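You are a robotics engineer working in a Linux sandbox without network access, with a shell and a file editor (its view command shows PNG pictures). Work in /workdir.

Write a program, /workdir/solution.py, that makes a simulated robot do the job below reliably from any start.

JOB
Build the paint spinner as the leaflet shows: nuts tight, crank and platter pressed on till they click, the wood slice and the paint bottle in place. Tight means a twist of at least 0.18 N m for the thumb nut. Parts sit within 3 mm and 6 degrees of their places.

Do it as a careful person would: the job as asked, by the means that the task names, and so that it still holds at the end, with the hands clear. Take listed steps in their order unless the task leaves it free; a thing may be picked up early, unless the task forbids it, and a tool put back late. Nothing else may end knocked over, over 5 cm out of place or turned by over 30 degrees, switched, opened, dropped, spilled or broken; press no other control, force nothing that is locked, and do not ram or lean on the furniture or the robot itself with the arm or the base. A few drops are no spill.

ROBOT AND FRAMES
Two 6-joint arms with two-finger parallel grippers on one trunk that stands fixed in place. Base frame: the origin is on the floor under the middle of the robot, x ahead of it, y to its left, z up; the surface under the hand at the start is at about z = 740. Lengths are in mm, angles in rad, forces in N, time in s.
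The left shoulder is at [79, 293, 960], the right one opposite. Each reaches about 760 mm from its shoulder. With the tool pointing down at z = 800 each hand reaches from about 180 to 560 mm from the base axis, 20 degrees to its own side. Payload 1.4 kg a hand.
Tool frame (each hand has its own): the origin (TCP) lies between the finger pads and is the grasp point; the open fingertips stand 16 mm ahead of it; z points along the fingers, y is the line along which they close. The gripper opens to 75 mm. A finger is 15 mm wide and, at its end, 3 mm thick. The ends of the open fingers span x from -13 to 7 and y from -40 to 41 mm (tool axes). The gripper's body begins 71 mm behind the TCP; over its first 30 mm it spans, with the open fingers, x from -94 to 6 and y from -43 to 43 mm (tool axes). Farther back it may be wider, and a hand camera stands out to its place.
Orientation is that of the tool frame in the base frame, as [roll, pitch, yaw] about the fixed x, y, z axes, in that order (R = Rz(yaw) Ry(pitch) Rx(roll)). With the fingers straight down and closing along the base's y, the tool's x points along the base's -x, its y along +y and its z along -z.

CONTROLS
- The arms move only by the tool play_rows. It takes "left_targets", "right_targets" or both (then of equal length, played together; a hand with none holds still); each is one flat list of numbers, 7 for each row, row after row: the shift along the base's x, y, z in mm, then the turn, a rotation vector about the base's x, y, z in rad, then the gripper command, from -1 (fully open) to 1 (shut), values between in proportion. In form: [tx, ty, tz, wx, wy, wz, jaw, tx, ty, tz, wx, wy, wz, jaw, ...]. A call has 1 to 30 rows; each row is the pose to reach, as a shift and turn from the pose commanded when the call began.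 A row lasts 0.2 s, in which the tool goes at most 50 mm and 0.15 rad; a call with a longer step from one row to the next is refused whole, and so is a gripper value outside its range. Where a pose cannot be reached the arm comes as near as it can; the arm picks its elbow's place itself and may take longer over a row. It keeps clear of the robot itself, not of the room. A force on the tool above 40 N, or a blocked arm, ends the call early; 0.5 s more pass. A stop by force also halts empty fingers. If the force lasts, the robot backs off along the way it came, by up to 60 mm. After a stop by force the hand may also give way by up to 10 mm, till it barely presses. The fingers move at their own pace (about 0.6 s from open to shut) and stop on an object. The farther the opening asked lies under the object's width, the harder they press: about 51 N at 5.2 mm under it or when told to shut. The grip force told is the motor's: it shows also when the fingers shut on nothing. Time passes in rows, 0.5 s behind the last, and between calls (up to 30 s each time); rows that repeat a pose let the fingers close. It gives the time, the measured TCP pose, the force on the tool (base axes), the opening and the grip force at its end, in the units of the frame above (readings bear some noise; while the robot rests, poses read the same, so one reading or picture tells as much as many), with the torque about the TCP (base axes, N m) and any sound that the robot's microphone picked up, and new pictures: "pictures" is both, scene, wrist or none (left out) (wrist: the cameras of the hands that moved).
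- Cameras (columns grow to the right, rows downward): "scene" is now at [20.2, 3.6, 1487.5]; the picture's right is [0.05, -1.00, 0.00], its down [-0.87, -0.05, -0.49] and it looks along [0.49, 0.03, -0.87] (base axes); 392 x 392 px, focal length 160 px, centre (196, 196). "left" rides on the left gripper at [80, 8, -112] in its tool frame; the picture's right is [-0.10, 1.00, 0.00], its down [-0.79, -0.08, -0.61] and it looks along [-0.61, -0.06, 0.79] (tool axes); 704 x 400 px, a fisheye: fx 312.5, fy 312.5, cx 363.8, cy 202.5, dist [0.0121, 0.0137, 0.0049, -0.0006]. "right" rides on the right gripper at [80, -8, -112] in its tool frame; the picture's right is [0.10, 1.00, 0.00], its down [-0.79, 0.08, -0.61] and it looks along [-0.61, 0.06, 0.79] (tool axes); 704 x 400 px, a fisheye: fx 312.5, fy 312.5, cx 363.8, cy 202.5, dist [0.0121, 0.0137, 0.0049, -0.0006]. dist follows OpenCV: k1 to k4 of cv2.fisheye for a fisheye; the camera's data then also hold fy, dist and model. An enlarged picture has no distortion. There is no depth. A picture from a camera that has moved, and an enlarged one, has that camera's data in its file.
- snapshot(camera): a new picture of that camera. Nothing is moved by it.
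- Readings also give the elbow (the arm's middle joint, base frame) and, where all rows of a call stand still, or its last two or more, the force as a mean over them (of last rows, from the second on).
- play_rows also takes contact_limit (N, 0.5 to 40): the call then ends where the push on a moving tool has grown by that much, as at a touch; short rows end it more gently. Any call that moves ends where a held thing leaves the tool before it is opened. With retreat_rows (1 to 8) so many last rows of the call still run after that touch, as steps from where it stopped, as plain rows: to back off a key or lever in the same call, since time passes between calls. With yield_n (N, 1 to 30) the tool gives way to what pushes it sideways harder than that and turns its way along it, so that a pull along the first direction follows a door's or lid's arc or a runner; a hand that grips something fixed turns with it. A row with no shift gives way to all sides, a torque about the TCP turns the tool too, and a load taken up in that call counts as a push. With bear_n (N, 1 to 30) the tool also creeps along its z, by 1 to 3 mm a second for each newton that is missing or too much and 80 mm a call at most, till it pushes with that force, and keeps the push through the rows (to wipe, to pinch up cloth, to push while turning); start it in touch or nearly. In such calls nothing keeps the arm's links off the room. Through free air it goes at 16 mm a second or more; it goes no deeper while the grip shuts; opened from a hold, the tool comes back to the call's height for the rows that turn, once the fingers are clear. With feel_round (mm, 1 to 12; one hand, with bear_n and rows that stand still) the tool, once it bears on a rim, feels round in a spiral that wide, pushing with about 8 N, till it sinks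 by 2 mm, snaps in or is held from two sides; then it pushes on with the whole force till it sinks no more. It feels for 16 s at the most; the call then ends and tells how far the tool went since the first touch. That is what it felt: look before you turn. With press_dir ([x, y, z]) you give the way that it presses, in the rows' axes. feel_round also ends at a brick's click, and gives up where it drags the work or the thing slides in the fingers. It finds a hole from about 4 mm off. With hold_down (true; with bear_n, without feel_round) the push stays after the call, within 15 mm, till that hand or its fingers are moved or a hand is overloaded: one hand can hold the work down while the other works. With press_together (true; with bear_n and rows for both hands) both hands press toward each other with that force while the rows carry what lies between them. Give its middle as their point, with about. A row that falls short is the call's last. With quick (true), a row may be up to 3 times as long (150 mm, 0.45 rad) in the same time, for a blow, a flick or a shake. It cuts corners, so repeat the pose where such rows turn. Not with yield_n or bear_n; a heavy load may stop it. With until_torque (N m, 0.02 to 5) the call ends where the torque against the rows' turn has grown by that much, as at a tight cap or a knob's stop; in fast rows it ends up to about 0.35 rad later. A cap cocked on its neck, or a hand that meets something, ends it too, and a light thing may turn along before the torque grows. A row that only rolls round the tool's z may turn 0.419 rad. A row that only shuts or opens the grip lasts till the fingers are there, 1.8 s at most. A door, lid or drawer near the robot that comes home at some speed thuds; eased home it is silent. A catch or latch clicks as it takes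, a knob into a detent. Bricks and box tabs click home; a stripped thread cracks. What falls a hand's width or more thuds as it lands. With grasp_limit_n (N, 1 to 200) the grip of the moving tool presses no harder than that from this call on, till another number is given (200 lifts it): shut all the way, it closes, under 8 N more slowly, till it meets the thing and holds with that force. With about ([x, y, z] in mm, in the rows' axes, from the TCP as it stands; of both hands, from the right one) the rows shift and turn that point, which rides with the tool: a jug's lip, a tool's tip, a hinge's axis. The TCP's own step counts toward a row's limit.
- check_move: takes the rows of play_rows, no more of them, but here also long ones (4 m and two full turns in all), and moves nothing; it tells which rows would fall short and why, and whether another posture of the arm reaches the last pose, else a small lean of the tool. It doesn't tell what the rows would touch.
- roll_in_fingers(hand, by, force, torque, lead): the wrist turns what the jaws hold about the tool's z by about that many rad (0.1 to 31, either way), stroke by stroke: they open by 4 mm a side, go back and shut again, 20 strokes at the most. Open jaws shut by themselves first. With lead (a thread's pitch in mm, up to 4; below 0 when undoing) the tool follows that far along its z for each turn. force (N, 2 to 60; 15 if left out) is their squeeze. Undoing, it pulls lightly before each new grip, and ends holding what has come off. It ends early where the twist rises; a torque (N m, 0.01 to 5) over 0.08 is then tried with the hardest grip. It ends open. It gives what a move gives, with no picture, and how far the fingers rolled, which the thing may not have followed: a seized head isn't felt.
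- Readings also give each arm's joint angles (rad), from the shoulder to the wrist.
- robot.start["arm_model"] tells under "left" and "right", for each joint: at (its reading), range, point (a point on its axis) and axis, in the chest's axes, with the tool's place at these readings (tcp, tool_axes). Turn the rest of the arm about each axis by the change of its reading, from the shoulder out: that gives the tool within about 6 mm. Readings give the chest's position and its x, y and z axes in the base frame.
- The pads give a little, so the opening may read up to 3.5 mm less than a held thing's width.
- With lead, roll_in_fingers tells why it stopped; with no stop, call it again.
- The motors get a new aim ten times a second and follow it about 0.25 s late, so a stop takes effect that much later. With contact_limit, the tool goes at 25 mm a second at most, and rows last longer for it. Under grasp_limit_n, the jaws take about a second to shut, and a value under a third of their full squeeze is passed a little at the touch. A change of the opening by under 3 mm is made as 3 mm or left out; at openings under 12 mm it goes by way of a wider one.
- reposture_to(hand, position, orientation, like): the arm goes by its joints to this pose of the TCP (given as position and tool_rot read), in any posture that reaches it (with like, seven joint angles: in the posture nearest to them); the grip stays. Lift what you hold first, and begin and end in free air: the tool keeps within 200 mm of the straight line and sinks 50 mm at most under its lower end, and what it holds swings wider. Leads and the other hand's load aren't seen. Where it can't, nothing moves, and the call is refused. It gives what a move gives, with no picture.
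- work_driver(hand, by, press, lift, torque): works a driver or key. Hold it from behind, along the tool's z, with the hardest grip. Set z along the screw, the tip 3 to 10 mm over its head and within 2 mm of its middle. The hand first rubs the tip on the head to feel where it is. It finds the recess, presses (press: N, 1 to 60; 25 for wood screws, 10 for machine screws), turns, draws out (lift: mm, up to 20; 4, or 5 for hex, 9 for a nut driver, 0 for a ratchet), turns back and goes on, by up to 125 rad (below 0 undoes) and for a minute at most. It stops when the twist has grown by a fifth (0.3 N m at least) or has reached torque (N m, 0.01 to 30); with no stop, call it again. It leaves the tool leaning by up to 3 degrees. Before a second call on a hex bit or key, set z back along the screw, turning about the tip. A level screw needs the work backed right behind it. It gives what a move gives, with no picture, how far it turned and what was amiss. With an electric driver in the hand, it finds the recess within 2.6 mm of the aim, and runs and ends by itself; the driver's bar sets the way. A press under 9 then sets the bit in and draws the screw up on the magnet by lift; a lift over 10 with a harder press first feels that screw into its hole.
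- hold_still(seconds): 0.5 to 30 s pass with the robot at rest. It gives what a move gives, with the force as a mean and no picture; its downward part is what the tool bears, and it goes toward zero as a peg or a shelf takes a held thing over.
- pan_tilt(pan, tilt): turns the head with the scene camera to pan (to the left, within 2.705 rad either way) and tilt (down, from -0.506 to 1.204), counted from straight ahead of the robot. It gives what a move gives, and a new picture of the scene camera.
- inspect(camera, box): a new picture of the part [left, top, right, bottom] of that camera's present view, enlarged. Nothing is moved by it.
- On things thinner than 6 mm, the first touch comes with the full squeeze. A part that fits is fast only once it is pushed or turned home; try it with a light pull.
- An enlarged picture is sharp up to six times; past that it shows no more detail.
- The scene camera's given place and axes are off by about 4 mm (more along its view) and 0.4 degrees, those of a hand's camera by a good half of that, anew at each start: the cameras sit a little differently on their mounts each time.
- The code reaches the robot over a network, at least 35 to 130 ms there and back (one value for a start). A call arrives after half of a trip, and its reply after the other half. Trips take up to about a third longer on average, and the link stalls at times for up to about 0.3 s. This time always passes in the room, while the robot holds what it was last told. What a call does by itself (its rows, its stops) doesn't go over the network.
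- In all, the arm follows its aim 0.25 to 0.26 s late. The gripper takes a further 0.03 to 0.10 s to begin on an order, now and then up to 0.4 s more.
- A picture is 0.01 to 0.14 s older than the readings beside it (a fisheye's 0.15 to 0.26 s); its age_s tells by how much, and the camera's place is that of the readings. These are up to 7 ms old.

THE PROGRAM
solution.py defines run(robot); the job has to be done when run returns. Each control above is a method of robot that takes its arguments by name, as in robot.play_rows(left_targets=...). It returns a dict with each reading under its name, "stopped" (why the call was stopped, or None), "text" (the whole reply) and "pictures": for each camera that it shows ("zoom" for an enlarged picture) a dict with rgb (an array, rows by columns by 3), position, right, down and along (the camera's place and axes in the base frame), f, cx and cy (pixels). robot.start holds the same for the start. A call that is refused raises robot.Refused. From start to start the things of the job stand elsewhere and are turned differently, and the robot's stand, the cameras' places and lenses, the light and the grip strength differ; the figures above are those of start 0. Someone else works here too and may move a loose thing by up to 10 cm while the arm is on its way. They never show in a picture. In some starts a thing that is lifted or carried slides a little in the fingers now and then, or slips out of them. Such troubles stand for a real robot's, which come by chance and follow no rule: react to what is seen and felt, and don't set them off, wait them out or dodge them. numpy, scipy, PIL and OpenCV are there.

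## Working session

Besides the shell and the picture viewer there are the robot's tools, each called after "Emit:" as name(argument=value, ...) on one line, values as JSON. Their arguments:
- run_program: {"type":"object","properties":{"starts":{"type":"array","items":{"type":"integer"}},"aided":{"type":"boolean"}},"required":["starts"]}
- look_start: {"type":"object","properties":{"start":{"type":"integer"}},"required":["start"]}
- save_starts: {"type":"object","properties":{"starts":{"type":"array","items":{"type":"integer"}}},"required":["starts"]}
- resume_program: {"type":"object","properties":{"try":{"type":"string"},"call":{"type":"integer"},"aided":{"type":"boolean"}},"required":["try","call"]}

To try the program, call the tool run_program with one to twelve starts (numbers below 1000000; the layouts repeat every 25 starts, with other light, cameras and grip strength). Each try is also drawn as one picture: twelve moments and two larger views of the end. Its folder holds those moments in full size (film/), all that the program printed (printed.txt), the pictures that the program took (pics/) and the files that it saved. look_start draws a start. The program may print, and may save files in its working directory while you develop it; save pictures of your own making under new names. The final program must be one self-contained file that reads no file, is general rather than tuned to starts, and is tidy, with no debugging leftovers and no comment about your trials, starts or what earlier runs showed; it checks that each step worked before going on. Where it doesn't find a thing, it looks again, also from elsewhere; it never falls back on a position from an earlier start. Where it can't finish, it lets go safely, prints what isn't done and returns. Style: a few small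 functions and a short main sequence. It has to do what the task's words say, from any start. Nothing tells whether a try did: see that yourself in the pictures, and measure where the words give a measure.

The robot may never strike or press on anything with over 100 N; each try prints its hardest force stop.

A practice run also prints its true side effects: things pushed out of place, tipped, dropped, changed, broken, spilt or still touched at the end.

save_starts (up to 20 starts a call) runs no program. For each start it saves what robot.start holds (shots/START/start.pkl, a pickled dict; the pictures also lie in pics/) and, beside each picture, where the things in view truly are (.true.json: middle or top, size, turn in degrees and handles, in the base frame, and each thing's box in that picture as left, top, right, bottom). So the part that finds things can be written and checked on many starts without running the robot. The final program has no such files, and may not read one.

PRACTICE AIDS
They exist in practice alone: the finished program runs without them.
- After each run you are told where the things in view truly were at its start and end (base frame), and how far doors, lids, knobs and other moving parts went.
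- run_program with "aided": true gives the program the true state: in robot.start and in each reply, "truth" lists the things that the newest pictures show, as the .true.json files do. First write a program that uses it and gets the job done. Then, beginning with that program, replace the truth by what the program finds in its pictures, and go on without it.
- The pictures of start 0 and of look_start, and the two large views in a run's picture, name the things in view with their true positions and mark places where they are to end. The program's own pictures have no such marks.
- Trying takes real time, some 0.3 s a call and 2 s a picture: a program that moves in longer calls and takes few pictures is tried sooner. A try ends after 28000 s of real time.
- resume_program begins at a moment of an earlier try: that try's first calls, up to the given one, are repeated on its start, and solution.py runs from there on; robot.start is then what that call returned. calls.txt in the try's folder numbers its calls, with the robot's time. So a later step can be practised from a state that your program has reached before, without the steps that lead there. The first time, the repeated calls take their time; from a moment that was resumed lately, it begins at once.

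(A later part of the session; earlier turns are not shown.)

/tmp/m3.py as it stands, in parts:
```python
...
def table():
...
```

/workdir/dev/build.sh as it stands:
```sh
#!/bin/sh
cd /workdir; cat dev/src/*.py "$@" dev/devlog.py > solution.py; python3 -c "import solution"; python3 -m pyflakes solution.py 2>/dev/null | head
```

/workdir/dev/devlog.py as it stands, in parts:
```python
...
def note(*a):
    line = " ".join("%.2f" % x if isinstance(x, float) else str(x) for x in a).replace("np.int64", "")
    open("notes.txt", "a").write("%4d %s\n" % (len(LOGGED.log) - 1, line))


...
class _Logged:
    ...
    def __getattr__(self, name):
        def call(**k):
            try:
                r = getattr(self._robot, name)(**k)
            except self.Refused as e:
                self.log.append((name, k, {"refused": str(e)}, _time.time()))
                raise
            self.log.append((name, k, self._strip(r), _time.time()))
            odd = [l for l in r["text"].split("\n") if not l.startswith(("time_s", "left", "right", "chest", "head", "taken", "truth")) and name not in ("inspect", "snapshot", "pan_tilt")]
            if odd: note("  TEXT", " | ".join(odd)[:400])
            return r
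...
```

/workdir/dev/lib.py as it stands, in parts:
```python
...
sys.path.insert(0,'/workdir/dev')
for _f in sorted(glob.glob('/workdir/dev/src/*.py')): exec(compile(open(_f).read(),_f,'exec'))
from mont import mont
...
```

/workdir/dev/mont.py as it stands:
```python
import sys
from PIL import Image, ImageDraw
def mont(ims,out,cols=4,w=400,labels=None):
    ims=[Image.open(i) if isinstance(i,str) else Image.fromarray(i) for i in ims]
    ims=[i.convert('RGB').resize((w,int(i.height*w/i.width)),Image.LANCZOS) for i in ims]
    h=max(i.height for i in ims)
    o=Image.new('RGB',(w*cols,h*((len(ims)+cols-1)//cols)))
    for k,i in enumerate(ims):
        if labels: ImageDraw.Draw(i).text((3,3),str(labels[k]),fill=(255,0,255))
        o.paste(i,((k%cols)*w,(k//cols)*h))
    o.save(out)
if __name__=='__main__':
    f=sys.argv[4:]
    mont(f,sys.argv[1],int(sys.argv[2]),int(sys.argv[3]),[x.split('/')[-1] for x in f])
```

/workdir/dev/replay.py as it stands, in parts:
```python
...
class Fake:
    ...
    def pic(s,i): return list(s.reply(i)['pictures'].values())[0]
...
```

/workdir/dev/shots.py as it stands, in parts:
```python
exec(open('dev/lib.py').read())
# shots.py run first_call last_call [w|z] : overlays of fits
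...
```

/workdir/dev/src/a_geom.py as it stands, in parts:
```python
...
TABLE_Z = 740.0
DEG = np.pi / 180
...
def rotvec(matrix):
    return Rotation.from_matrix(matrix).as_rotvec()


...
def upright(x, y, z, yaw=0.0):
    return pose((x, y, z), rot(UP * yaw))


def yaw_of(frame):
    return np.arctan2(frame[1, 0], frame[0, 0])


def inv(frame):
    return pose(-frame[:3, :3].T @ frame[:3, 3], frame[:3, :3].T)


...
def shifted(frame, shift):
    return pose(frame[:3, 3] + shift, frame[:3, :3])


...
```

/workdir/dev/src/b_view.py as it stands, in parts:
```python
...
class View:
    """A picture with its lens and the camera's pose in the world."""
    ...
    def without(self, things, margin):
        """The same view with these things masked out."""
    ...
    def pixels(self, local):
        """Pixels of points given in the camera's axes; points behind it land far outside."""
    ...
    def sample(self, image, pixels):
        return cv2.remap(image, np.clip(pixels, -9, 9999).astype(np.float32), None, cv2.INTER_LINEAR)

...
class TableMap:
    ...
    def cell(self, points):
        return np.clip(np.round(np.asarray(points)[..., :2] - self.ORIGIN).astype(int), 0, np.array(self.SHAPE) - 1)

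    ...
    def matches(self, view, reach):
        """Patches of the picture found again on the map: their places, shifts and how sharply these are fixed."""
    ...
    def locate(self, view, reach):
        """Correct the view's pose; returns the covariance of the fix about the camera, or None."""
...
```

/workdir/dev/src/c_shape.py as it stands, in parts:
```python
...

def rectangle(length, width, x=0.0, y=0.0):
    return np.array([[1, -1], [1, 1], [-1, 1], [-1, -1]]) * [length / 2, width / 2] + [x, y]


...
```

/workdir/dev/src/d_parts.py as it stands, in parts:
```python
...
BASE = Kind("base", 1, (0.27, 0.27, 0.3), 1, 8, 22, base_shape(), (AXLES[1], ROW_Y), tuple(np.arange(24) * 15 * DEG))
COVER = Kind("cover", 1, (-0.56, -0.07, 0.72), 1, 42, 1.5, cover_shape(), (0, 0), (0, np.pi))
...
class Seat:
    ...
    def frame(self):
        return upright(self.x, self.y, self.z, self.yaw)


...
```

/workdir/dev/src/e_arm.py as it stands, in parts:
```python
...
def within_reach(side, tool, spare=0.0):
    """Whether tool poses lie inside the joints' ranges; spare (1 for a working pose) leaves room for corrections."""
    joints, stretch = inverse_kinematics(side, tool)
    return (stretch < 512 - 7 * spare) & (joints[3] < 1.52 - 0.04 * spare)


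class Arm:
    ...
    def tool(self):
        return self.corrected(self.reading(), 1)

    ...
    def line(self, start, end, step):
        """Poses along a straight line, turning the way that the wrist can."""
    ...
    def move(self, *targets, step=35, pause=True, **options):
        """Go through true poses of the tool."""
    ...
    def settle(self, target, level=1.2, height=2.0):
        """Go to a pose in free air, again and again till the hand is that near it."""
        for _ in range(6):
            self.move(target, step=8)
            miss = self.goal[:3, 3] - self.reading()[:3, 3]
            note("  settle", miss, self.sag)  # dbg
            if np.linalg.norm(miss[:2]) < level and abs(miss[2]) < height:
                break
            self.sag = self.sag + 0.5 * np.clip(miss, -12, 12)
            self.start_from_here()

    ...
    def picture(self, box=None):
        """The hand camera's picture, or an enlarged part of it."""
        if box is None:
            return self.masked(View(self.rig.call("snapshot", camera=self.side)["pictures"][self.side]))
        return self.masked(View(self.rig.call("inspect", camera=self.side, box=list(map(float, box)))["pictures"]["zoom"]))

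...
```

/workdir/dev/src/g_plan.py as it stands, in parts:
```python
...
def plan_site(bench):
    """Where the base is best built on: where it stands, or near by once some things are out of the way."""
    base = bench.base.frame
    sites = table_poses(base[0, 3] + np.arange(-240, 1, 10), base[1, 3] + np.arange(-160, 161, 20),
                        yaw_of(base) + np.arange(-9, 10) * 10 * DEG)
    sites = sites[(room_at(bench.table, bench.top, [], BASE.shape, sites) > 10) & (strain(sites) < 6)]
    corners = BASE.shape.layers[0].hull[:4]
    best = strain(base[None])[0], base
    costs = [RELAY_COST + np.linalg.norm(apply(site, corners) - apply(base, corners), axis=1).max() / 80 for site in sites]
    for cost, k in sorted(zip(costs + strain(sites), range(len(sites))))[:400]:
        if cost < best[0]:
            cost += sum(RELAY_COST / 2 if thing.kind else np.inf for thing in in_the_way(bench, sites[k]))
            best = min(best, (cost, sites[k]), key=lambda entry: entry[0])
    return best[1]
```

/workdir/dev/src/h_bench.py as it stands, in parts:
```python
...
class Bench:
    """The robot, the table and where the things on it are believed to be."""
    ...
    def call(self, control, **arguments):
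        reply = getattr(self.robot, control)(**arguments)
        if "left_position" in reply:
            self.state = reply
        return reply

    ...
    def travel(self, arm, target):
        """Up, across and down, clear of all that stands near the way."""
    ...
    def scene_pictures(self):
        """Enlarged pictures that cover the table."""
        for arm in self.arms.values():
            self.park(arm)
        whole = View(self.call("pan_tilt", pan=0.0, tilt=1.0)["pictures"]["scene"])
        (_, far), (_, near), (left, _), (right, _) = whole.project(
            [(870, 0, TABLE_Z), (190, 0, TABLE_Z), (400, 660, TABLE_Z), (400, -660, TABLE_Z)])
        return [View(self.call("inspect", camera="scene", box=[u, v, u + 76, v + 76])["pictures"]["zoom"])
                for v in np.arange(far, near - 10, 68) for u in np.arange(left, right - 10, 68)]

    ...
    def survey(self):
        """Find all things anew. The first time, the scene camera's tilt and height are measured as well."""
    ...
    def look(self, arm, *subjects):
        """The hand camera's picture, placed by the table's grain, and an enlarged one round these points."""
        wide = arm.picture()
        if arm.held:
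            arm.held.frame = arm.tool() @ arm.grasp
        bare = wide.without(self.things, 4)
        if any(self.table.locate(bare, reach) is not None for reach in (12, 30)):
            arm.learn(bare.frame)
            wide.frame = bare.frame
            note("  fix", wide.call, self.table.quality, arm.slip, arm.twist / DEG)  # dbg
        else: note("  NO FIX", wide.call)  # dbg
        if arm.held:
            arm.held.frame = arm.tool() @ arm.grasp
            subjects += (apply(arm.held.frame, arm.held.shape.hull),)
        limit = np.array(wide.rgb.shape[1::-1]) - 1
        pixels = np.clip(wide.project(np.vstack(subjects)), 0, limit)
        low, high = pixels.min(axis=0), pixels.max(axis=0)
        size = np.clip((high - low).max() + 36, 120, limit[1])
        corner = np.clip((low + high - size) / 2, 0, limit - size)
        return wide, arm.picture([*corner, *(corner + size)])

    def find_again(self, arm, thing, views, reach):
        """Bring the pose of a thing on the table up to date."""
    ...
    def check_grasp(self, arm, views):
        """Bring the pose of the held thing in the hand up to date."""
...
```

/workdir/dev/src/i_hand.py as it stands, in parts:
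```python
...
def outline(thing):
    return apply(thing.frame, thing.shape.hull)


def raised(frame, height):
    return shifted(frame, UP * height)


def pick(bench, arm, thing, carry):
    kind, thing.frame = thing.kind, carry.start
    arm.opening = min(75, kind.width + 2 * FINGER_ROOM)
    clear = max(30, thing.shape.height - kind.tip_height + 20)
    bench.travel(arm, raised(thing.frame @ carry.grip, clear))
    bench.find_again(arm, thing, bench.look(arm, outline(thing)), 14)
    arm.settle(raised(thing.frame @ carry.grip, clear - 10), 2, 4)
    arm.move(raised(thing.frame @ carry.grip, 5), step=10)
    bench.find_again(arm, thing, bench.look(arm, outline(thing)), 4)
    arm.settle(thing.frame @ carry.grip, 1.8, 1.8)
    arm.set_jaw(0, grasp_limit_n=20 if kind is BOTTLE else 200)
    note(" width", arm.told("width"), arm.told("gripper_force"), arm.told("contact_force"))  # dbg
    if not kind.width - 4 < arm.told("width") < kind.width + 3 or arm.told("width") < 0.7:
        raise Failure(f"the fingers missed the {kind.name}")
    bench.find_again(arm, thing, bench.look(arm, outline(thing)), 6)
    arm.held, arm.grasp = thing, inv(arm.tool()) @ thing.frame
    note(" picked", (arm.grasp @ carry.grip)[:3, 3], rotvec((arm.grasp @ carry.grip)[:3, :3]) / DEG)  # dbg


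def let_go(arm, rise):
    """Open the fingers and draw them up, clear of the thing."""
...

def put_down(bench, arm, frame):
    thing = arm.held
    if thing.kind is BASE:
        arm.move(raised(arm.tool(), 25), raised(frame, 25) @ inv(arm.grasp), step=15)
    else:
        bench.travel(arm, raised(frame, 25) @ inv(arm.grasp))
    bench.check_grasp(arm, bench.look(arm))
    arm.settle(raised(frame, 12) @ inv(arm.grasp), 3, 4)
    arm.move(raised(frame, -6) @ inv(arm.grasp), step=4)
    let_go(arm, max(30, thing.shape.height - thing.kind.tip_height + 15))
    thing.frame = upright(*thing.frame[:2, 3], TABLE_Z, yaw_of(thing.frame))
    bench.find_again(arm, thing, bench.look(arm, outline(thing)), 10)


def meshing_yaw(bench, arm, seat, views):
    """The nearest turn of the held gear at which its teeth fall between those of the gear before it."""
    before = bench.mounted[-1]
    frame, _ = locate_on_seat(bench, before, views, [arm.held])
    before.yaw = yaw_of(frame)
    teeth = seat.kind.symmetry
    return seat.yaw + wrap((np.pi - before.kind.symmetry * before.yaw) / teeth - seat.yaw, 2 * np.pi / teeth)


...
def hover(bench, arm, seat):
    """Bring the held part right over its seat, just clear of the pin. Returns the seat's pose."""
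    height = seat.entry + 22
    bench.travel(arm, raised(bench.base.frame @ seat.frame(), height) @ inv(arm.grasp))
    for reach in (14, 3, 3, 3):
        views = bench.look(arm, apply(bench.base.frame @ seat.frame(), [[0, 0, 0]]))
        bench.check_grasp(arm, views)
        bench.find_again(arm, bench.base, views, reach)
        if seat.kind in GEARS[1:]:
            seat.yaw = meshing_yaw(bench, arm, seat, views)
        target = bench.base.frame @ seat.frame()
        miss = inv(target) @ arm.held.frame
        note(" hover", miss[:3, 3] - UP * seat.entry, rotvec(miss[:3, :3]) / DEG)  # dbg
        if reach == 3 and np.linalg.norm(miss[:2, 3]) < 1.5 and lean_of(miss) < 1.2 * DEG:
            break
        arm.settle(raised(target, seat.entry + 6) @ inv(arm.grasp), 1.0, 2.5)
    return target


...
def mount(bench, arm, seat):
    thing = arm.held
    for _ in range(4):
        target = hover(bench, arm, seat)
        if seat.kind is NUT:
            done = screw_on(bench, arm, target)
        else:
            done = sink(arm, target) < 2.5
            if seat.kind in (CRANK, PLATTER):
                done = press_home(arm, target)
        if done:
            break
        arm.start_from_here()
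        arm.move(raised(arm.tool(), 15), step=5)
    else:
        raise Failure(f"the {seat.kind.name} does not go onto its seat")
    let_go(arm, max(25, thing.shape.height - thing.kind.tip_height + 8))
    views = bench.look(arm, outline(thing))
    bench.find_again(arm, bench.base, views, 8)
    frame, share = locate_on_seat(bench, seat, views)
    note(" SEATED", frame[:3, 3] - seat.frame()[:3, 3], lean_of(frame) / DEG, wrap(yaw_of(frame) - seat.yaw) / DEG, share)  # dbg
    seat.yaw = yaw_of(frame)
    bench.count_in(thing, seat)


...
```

View /tmp/o.png

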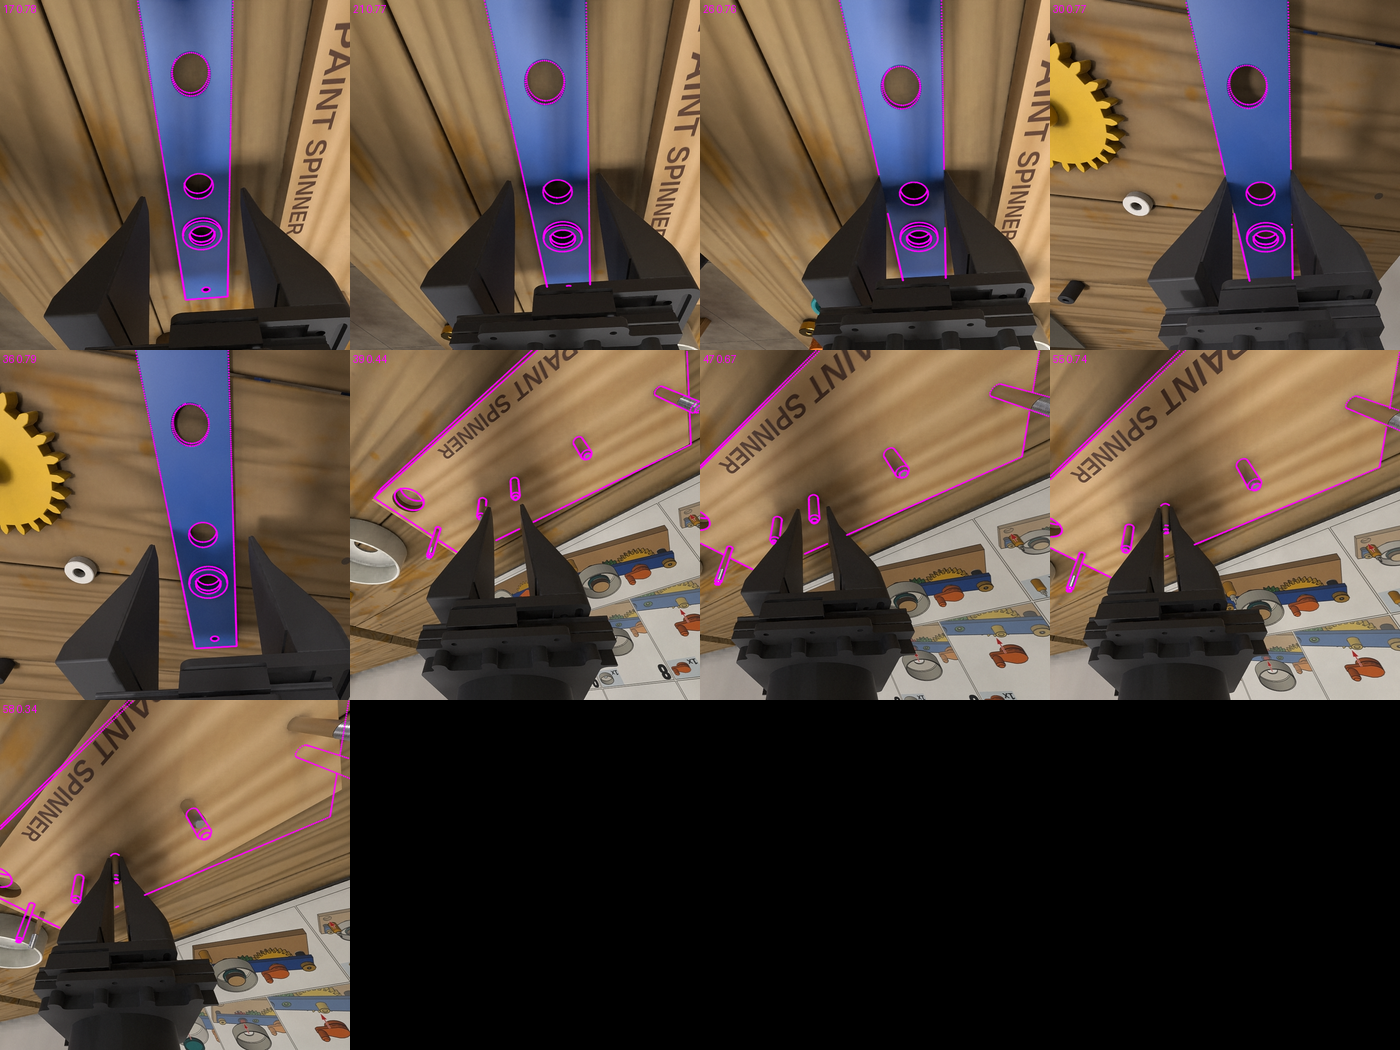

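```bash
cd /workdir; cat > dev/rp.py <<'E'
exec(open('dev/lib.py').read())
# replays a run with the present code; hooks can be added
def note(*a):
    if VERBOSE[0]<=F.i<=VERBOSE[1]: print(F.i," ".join("%.2f" % x if isinstance(x, float) else str(x) for x in a).replace("np.int64", ""))
VERBOSE=[0,0]
def rebuild(r,upto):
    """a Bench as it was just before call upto (map from the last survey, the rest from the log)"""
    global F
    F=Fake(r); B=Bench(F); runs=[]
    for i,e in enumerate(F.log[:upto]):
        if e[0]=='pan_tilt': runs.append([])
        if e[0]=='inspect' and e[1]['camera']=='scene': runs[-1].append(i)
    for k in sorted({0,len(runs)-1}):
        B.scene_pictures=lambda: [View(F.pic(i)) for i in runs[k]]; B.survey()
    return B
def goto(B,i):
    B.state=[e[2] for e in F.log[:i] if 'left_position' in e[2]][-1]; F.i=i-1
E
python3 - <<'E'
exec(open('/workdir/dev/rp.py').read())
B=rebuild('runs/012_start5',38); a=B.arms['left']; goto(B,38); a.slip=np.array([-5.7,9.4,-1.3]); a.twist=np.array([-3,-.6,1.4])*DEG
[t for t in B.things if t.kind is COVER][0].frame=upright(400,540,740,13*DEG)
v=a.picture().without(B.things,4); im=np.clip(B.table.rgb*(0.4+0.6*B.table.usable[...,None]),0,255).astype(np.uint8)
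for reach in (12,30):
    p,s,sh=B.table.matches(v,reach); print(reach,len(p),np.median(s,axis=0))
for q,d in zip(p,s): cv2.line(im,tuple(B.table.cell(q)[::-1].tolist()),tuple(B.table.cell(q[:2]+d)[::-1].tolist()),(0,255,0),1)
print(B.table.locate(v,12),B.table.locate(v,30))
mont([im[::-1,::-1][100:700,350:1150],(v.rgb*(0.4+0.6*(v.free>0))[...,None]).astype(np.uint8)],'/tmp/o.png',2,750)
E
```

```text
0 scene error 2 1.22 [-0.11  0.49]
0 survey 18 [505.17  76.79] -93.00
12 11 [-3.92 -0.88]
30 43 [10.43 -6.64]
None None
```

View /tmp/o.png

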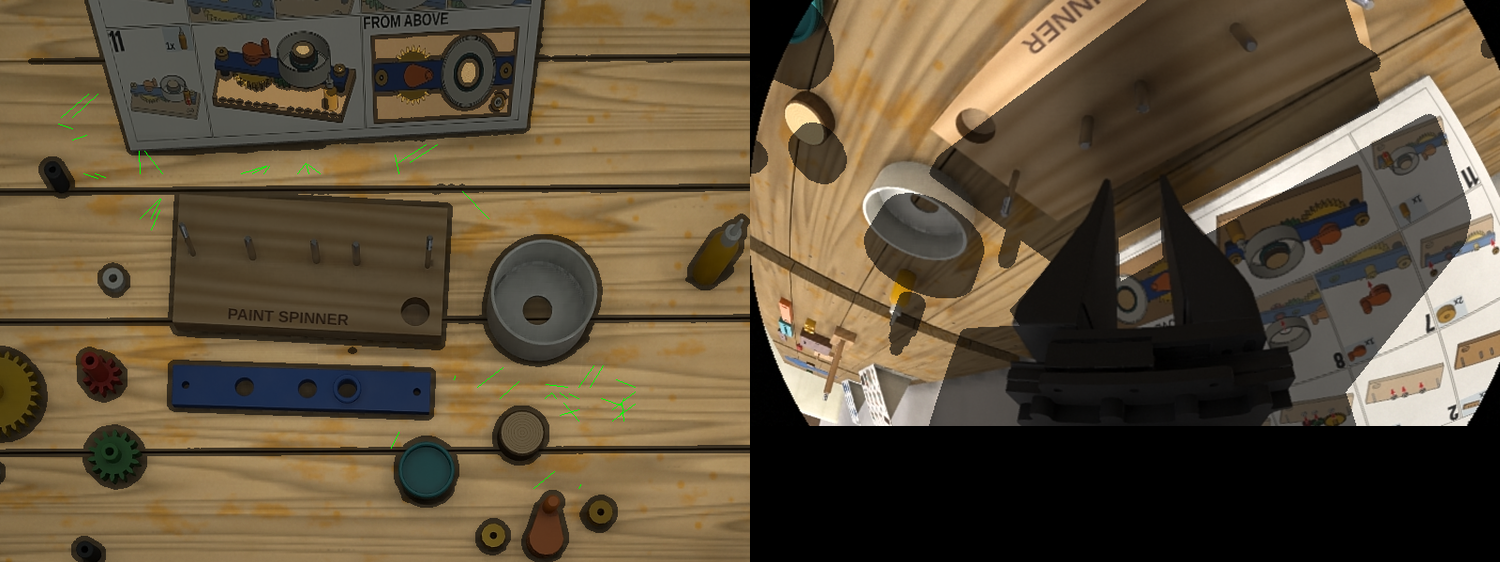

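```bash
cd /workdir; python3 - <<'E'
exec(open('/workdir/dev/lib.py').read())
F=Fake('runs/012_start5')
for i in range(33,42):
    n,k,r,_=F.log[i]
    print(i,n,len(k.get('left_targets',[]))//7,r.get('time_s'),r.get('left_position'),r.get('left_tool_rot'),[(p['position'],p['along'],p['age_s']) for p in r['pictures'].values()])
print(np.reshape(F.log[37][1]['left_targets'],(-1,7)))
E
cat runs/012_start5/calls.txt | sed -n 33,42p
```

```text
33 play_rows 3 70.5 [404.9, 530.2, 756.8] [-3.129, -0.054, -2.93] []
34 play_rows 4 71.8 [406.2, 529.9, 787.2] [-3.128, -0.054, -2.932] []
35 snapshot 0 None None None [(array([332.9, 524.4, 903.3]), array([ 0.57,  0.05, -0.82]), 0.209)]
36 inspect 0 None None None [(array([332.9, 524.5, 903.4]), array([ 0.57,  0.05, -0.82]), 0.187)]
37 play_rows 20 78.5 [503.8, 66.4, 831.2] [3.133, 0.099, 2.534] []
38 snapshot 0 None None None [(array([433.5, 124.2, 934.6]), array([ 0.53, -0.43, -0.73]), 0.197)]
39 inspect 0 None None None [(array([432.9, 124.4, 933.6]), array([ 0.53, -0.43, -0.73]), 0.189)]
40 play_rows 3 81.5 [508.3, 73.5, 822.0] [3.133, 0.107, 2.543] []
41 play_rows 3 82.7 [512.2, 70.1, 833.1] [3.129, 0.12, 2.541] []
[[   0.32   -0.6    26.93   -0.     -0.     -0.      0.41]
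 [   0.61   -1.2    53.84   -0.     -0.     -0.      0.41]
 [   0.61   -1.2    53.84   -0.     -0.     -0.      0.41]
 [   5.87  -36.48   49.68   -0.01   -0.01   -0.06    0.41]
 [  13.34  -69.99   49.62   -0.     -0.02   -0.12    0.41]
 [  20.82 -103.48   49.6     0.     -0.03   -0.18    0.41]
 [  28.31 -136.95   49.61    0.     -0.04   -0.23    0.41]
 [  35.83 -170.42   49.65    0.     -0.06   -0.29    0.41]
 [  46.97 -203.67   46.64    0.     -0.07   -0.35    0.41]
 [  53.51 -237.39   43.63    0.     -0.07   -0.41    0.41]
 [  58.6  -270.62   43.94   -0.     -0.08   -0.46    0.41]
 [  66.13 -303.8    43.86    0.     -0.09   -0.52    0.41]
 [  73.69 -336.92   43.75    0.     -0.1    -0.58    0.41]
 [  81.26 -370.03   43.61   -0.     -0.11   -0.64    0.41]
 [  88.81 -403.2    43.45   -0.     -0.13   -0.69    0.41]
 [  96.23 -436.49   43.24   -0.01   -0.14   -0.75    0.41]
 [  94.18 -464.42   43.14   -0.01   -0.15   -0.82    0.41]
 [  94.18 -464.42   43.14   -0.01   -0.15   -0.82    0.41]
 [  94.86 -464.79   45.78   -0.01   -0.17   -0.82    0.41]
 [  94.86 -464.79   45.78   -0.01   -0.17   -0.82    0.41]]
33 70.5 s play_rows
34 71.8 s play_rows
35 71.9 s snapshot
36 73.0 s inspect
37 78.5 s play_rows
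38 78.5 s snapshot
39 79.5 s inspect
40 81.5 s play_rows
41 82.7 s play_rows
42 83.6 s play_rows
```

```bash
cd /workdir; ls runs/012_start5/pics | grep png | tr '\n' ' '; cat runs/012_start5/pics/022_left.json 2>/dev/null | head -c 400; python3 - <<'E'
exec(open('/workdir/dev/lib.py').read())
F=Fake('runs/012_start5')
print({k:v.split('/')[-1] for k,v in F.files.items() if k[1]=='left'})
mont([F.pic(i)['rgb'] for i in (38,39,46,47)],'/tmp/o.png',4,400)
E
```

```text
000_left.png 000_right.png 000_scene.png 004_scene.png 005_zoom.png 006_zoom.png 007_zoom.png 008_zoom.png 009_zoom.png 010_zoom.png 011_zoom.png 012_zoom.png 013_zoom.png 014_zoom.png 018_left.png 019_zoom.png 023_left.png 024_zoom.png 029_left.png 030_zoom.png 034_left.png 035_zoom.png 041_left.png 042_zoom.png 046_left.png 047_zoom.png 055_left.png 056_zoom.png 065_left.png 066_zoom.png 069_left.png 070_zoom.png {(0, 'left'): '000_left.png', (16, 'left'): '018_left.png', (20, 'left'): '023_left.png', (25, 'left'): '029_left.png', (29, 'left'): '034_left.png', (35, 'left'): '041_left.png', (38, 'left'): '046_left.png', (46, 'left'): '055_left.png', (54, 'left'): '065_left.png', (57, 'left'): '069_left.png'}
```

View /tmp/o.png

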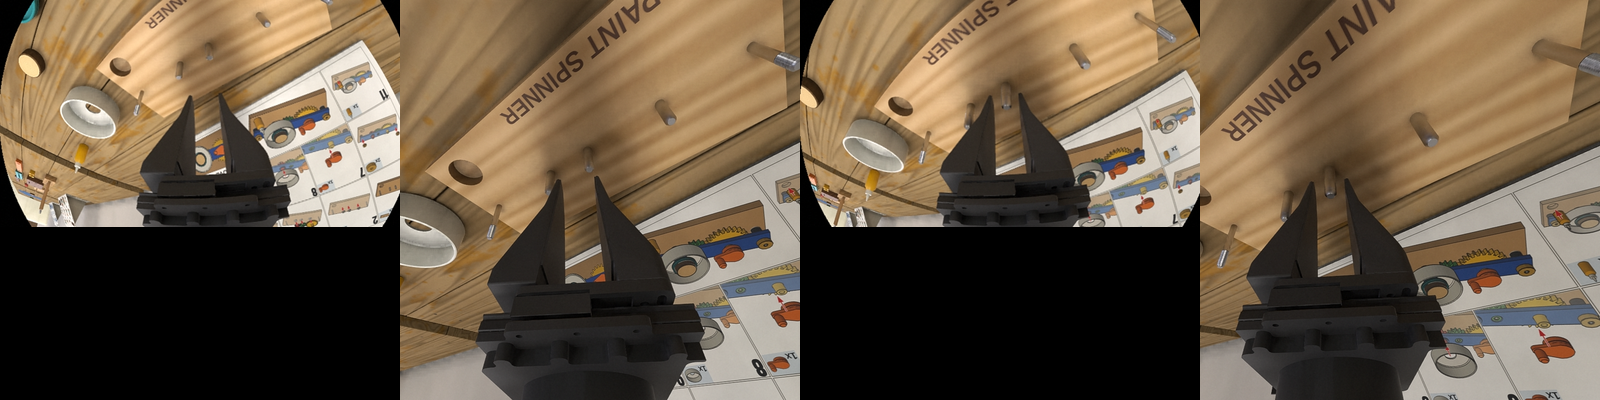

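```bash
cd /workdir; python3 - <<'E'
exec(open('/workdir/dev/rp.py').read())
B=rebuild('runs/012_start5',38); a=B.arms['left']; goto(B,38); a.slip=np.array([-6.5,1.6,0.1]); a.twist=np.array([-2.7,.2,1.3])*DEG
v0=a.picture(); f0=v0.frame
for d in ([0,0,0],[0,0,-30],[25,-20,0],[0,30,0],[-25,20,0],[0,0,30]):
    v=copy.copy(v0); v.frame=shifted(f0,d); v=v.without(B.things,4)
    if B.table.locate(v,30) is not None: print(d,B.table.quality,v.frame[:3,3]-f0[:3,3],rotvec(v.frame[:3,:3]@f0[:3,:3].T)/DEG)
z=a.picture([0,0,1,1])
# rectify zoom into the fisheye to compare
r,c=np.indices((400,704),np.float32); 
g=np.dstack([(np.indices((704,704))[::-1][k]-z.centre[k])/z.focal for k in (0,1)]+[np.ones((704,704))])
w=v0.sample(v0.rgb,v0.pixels(g))
mont([w,z.rgb],'/tmp/o.png',2,500)
E
```

```text
0 scene error 2 1.22 [-0.11  0.49]
0 survey 18 [505.17  76.79] -93.00
[25, -20, 0] (np.int64(262), 267) [ 9.35 -5.52 10.64] [-1.95 -3.62  0.22]
[0, 0, 30] (np.int64(214), 221) [ 9.39 -5.56 10.66] [-1.95 -3.61  0.22]
```

View /tmp/o.png

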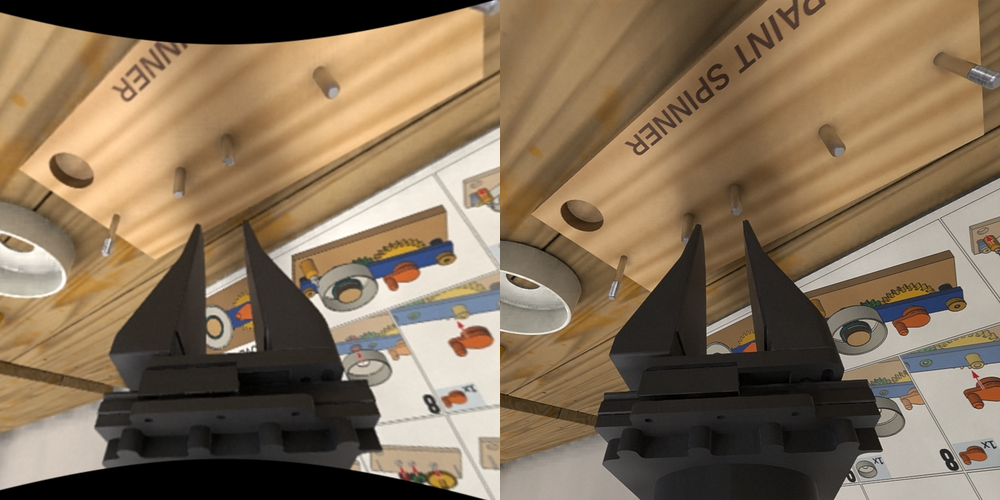

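```bash
cd /workdir; cat > dev/ed.py <<'E'
import glob
def rep(old,new,count=1):
    hits=[f for f in sorted(glob.glob('/workdir/dev/src/*.py')) if old in open(f).read()]
    assert len(hits)==1,(old[:60],hits)
    s=open(hits[0]).read(); assert count==0 or s.count(old)==count,(old[:60],s.count(old))
    open(hits[0],'w').write(s.replace(old,new))
def redef(start,end,new):
    hits=[f for f in sorted(glob.glob('/workdir/dev/src/*.py')) if start in open(f).read()]
    assert len(hits)==1,(start,hits)
    s=open(hits[0]).read(); a=s.index(start); b=s.index(end,a+1) if end else len(s)
    open(hits[0],'w').write(s[:a]+new+s[b:])
E
python3 - <<'E'
exec(open('dev/ed.py').read())
rep("(stretch < 512 - 7 * spare)","(stretch < 508 - 6 * spare)")
rep("self.sag = self.sag + 0.5 * np.clip(miss, -12, 12)","self.sag = np.clip(self.sag + 0.9 * miss - 0.7 * np.clip(miss, -5, 5), -30, 30)")
rep("for _ in range(6):\n            self.move(target, step=8)","for _ in range(4):\n            self.move(target, step=5)")
rep('''    return np.array([[1, -1], [1, 1], [-1, 1], [-1, -1]]) * [length / 2, width / 2] + [x, y]
''','''    corners = np.array([[1, -1], [1, 1], [-1, 1], [-1, -1]]) * [length / 2, width / 2]
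    return np.linspace(corners, np.roll(corners, -1, axis=0), 6, endpoint=False, axis=1).reshape(-1, 2)
''')
rep("def rectangle(length, width, x=0.0, y=0.0):","def rectangle(length, width):")
rep("corners = BASE.shape.layers[0].hull[:4]","corners = BASE.shape.layers[0].hull[::6]")
rep('''box=[u, v, u + 76, v + 76])["pictures"]["zoom"])
                for v in np.arange(far, near - 10, 68) for u in np.arange(left, right - 10, 68)]''','''box=[u, v, u + 76, v + 76])["pictures"]["zoom"])
                for v in np.arange(far, near - 10, 68) for u in np.linspace(max(0, left), min(392, right) - 76, 5)]''')
rep('''        wide = arm.picture()
''','''        self.call("hold_still", seconds=0.5)
        wide = arm.picture()
''')
redef("def put_down(","def meshing_yaw(",'''def put_down(bench, arm, frame):
    thing, unloaded = arm.held, arm.sag
    if thing.kind is BASE:
        arm.settle(raised(arm.tool(), 16), 6, 4)
        arm.move(raised(frame, 16) @ inv(arm.grasp), step=15)
        bench.look(arm)
    else:
        bench.travel(arm, raised(frame, 25) @ inv(arm.grasp))
        bench.check_grasp(arm, bench.look(arm))
    arm.settle(raised(frame, 14) @ inv(arm.grasp), 3, 5)
    arm.sag = unloaded
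    arm.move(raised(frame, -6) @ inv(arm.grasp), step=3)
    let_go(arm, max(30, thing.shape.height - thing.kind.tip_height + 15))
    thing.frame = upright(*thing.frame[:2, 3], TABLE_Z, yaw_of(thing.frame))
    bench.find_again(arm, thing, bench.look(arm, outline(thing)), 10)


''')
rep("arm.settle(raised(thing.frame @ carry.grip, clear - 10), 2, 4)","arm.settle(raised(thing.frame @ carry.grip, clear - 8), 3, 6)")
rep("arm.settle(thing.frame @ carry.grip, 1.8, 1.8)","arm.settle(raised(thing.frame @ carry.grip, -1), 2.2, 2)")
rep("arm.move(raised(thing.frame @ carry.grip, 5), step=10)","arm.move(raised(thing.frame @ carry.grip, 10), step=8)")
rep("arm.settle(raised(target, seat.entry + 6) @ inv(arm.grasp), 1.0, 2.5)","arm.settle(raised(target, seat.entry + 7) @ inv(arm.grasp), 1.2, 4)")
E
dev/build.sh; tail -9 /tmp/plan.txt
```

```text
16 edge 227: base [-10.   0.] 10 r10(1) was:l0 was:r0 was:r39>r0 gea:l0 gea:l20 gea:l30 sle:l0 sle:l39>r0 cov:r0 nut:r0>l0 nut:r30>r0 cra:r10 gua:r10 pla:? sli:r30 bot:r30 [11s]
17 edge 368: aside washer l20(8) aside cover l20(11) base [-130.   60.] 0 r30(2) was:l0 was:l0 was:l47>r0 gea:l47>l0 gea:l20 gea:l30 sle:l20 sle:? cov:l20 nut:r30>l0 nut:r0 cra:r0>r20 gua:r10 pla:r30 sli:l0(inf) bot:r30 [10s]
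18 edge 239: base [-10.   0.] 10 r0(1) was:l0 was:r0 was:l30 gea:l0 gea:r30 gea:l30 sle:l0 sle:? cov:r0 nut:r0>l0 nut:r0 cra:r0 gua:r10 pla:l39>r10 sli:r0 bot:r30 [10s]
19 edge 224: base [-40. -20.] 0 l0(1) was:l0 was:l0 was:l0 gea:l0 gea:l0 gea:l39>l0 sle:l0 sle:l30 cov:l0 nut:l0 nut:r0 cra:r0>l0 gua:r10 pla:? sli:r0 bot:r30 [6s]
20 edge 233: aside cover r0(7) base [-20.  40.] -20 l0(1) was:l0 was:l0 was:l0 gea:l0 gea:l0 gea:l30 sle:l0 sle:l0 cov:l0 nut:r0>l0 nut:r10>l0 cra:r0>l0 gua:r30 pla:? sli:r30 bot:r30 [8s]
21 edge 237: was:l0 was:l0 was:l20 gea:l0 gea:l39 gea:l20 sle:l0 sle:l30 cov:r10 nut:r0>l0 nut:r0 cra:r0>l0 gua:r10 pla:? sli:r0 bot:r30 [9s]
22 edge 273: aside cover l30(13) base [-130.   20.] -40 r20(2) was:r0 was:l0>r0 was:l30>r0 gea:r0 gea:l20>r0 gea:l47>r0 sle:l10 sle:l30>r0 cov:r20 nut:r0 nut:r0 cra:r0 gua:r39>r10 pla:? sli:r0 bot:r10 [13s]
23 edge 227: aside cover l0(9) base [-130.  -20.] 30 l10(1) was:l0 was:l0 was:l0 gea:l30 gea:l0 gea:l0 sle:l0 sle:l0 cov:l0 nut:r0 nut:l0 cra:r20 gua:r30 pla:? sli:l20 bot:r39>l10 [4s]
24 edge 229: base [-30.   0.] 0 l20(2) was:l0 was:r0 was:l20 gea:l0 gea:l0 gea:l39>r0 sle:l39>l0 sle:l39>r0 cov:r10 nut:r0>l0 nut:r0 cra:r30>l0 gua:r10 pla:? sli:r39>r0 bot:r30 [10s]
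```

Emit:
run_program(starts=[5,1])

```text
start 5: the program ran to its end; ended at 473 s after 315 calls; force stops 0; side effects: none; picture: runs/013_start5/film.png
truly, at the start (base frame, mm): spinner base middle [507.0, 73.0, 770.0], turned -93.0 degrees; thick washer middle [501.0, 282.0, 744.0], turned -131.0 degrees; large gear middle [380.0, 405.0, 759.0], turned -92.0 degrees; thick washer middle [455.0, 446.0, 744.0], turned 167.0 degrees; medium gear middle [313.0, 281.0, 750.0], turned -119.0 degrees; thick washer middle [299.0, 416.0, 744.0], turned 94.0 degrees; small gear middle [398.0, 295.0, 759.0], turned 37.0 degrees; spacer sleeve middle [211.0, 307.0, 751.0], turned -121.0 degrees; gear cover middle [383.0, 84.0, 746.0], turned -92.0 degrees; splash guard middle [468.0, -167.0, 757.0], turned -88.0 degrees; bare wood slice middle [332.0, -147.0, 748.0], turned -127.0 degrees; paint dropper bottle middle [508.0, -346.0, 779.0], turned -83.0 degrees; thumb nut middle [226.0, -117.0, 746.0], turned 172.0 degrees; thumb nut middle [250.0, -229.0, 746.0], turned -98.0 degrees; crank middle [233.0, -172.0, 759.0], turned -4.0 degrees; platter middle [292.0, -47.0, 750.0], turned -60.0 degrees
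truly, at the end (base frame, mm): spinner base middle [441.0, 56.0, 770.0], turned -90.0 degrees; large gear middle [446.0, 117.0, 785.0], turned -134.0 degrees; medium gear middle [446.0, 50.0, 776.0], turned -168.0 degrees; small gear middle [446.0, 8.0, 785.0], turned -53.0 degrees; spacer sleeve middle [211.0, 307.0, 751.0], turned -121.0 degrees; gear cover middle [402.0, 536.0, 746.0], turned 13.0 degrees; splash guard middle [468.0, -167.0, 757.0], turned -88.0 degrees; bare wood slice middle [332.0, -147.0, 748.0], turned -127.0 degrees; paint dropper bottle middle [508.0, -346.0, 779.0], turned -83.0 degrees; thumb nut middle [226.0, -117.0, 746.0], turned 172.0 degrees; thumb nut middle [250.0, -229.0, 746.0], turned -98.0 degrees; crank middle [233.0, -172.0, 759.0], turned -4.0 degrees; platter middle [292.0, -47.0, 750.0], turned -60.0 degrees
Traceback (most recent call last):
  File "solution.py", line 1464, in run
    _run(LOGGED)
    ~~~~^^^^^^^^
  File "solution.py", line 1402, in run
    fit_part(bench, seat)
    ~~~~~~~~^^^^^^^^^^^^^
  File "solution.py", line 1390, in fit_part
    carry_out(bench, thing, carry, seat)
    ~~~~~~~~~^^^^^^^^^^^^^^^^^^^^^^^^^^^
  File "solution.py", line 1362, in carry_out
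    pick(bench, arm, thing, carry)
    ~~~~^^^^^^^^^^^^^^^^^^^^^^^^^^
  File "solution.py", line 1221, in pick
    raise Failure(f"the fingers missed the {kind.name}")
<run_path>.Failure: the fingers missed the sleeve

real time 598, cpu 155 True

start 1: the program ran to its end; ended at 433 s after 304 calls; force stops 0; side effects: none; picture: runs/013_start1/film.png
truly, at the start (base frame, mm): spinner base middle [470.0, 40.0, 770.0], turned -90.0 degrees; thick washer middle [581.0, 229.0, 744.0], turned 62.0 degrees; large gear middle [536.0, 327.0, 759.0], turned -133.0 degrees; thick washer middle [277.0, 42.0, 744.0], turned 75.0 degrees; medium gear middle [422.0, 333.0, 750.0], turned -171.0 degrees; thick washer middle [279.0, 236.0, 744.0], turned -171.0 degrees; small gear middle [267.0, 107.0, 759.0], turned -79.0 degrees; spacer sleeve middle [343.0, 278.0, 751.0], turned 26.0 degrees; spacer sleeve middle [626.0, 78.0, 751.0], turned 5.0 degrees; gear cover middle [363.0, 70.0, 746.0], turned 90.0 degrees; splash guard middle [535.0, -233.0, 757.0], turned -59.0 degrees; bare wood slice middle [326.0, -120.0, 748.0], turned 169.0 degrees; paint dropper bottle middle [412.0, -372.0, 779.0], turned 141.0 degrees; thumb nut middle [284.0, -251.0, 746.0], turned -150.0 degrees; thumb nut middle [497.0, -452.0, 746.0], turned 84.0 degrees; crank middle [278.0, -437.0, 759.0], turned 95.0 degrees
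truly, at the end (base frame, mm): spinner base middle [470.0, 40.0, 770.0], turned -90.0 degrees; large gear middle [475.0, 100.0, 785.0], turned -132.0 degrees; medium gear middle [475.0, 34.0, 776.0], turned 61.0 degrees; small gear middle [475.0, -9.0, 785.0], turned 168.0 degrees; spacer sleeve middle [625.0, 72.0, 751.0], turned 13.0 degrees; gear cover middle [363.0, 70.0, 746.0], turned 90.0 degrees; splash guard middle [535.0, -233.0, 757.0], turned -59.0 degrees; bare wood slice middle [326.0, -120.0, 748.0], turned 169.0 degrees; paint dropper bottle middle [412.0, -372.0, 779.0], turned 141.0 degrees; thumb nut middle [284.0, -251.0, 746.0], turned -150.0 degrees; thumb nut middle [497.0, -452.0, 746.0], turned 84.0 degrees; crank middle [278.0, -437.0, 759.0], turned 95.0 degrees; platter middle [635.0, -13.0, 750.0], turned -32.0 degrees; leaflet middle [802.0, 11.0, 873.0], turned -87.0 degrees
Traceback (most recent call last):
  File "solution.py", line 1464, in run
    _run(LOGGED)
    ~~~~^^^^^^^^
  File "solution.py", line 1402, in run
    fit_part(bench, seat)
    ~~~~~~~~^^^^^^^^^^^^^
  File "solution.py", line 1390, in fit_part
    carry_out(bench, thing, carry, seat)
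    ~~~~~~~~~^^^^^^^^^^^^^^^^^^^^^^^^^^^
  File "solution.py", line 1362, in carry_out
    pick(bench, arm, thing, carry)
    ~~~~^^^^^^^^^^^^^^^^^^^^^^^^^^
  File "solution.py", line 1221, in pick
    raise Failure(f"the fingers missed the {kind.name}")
<run_path>.Failure: the fingers missed the sleeve

real time 562, cpu 131 True
```

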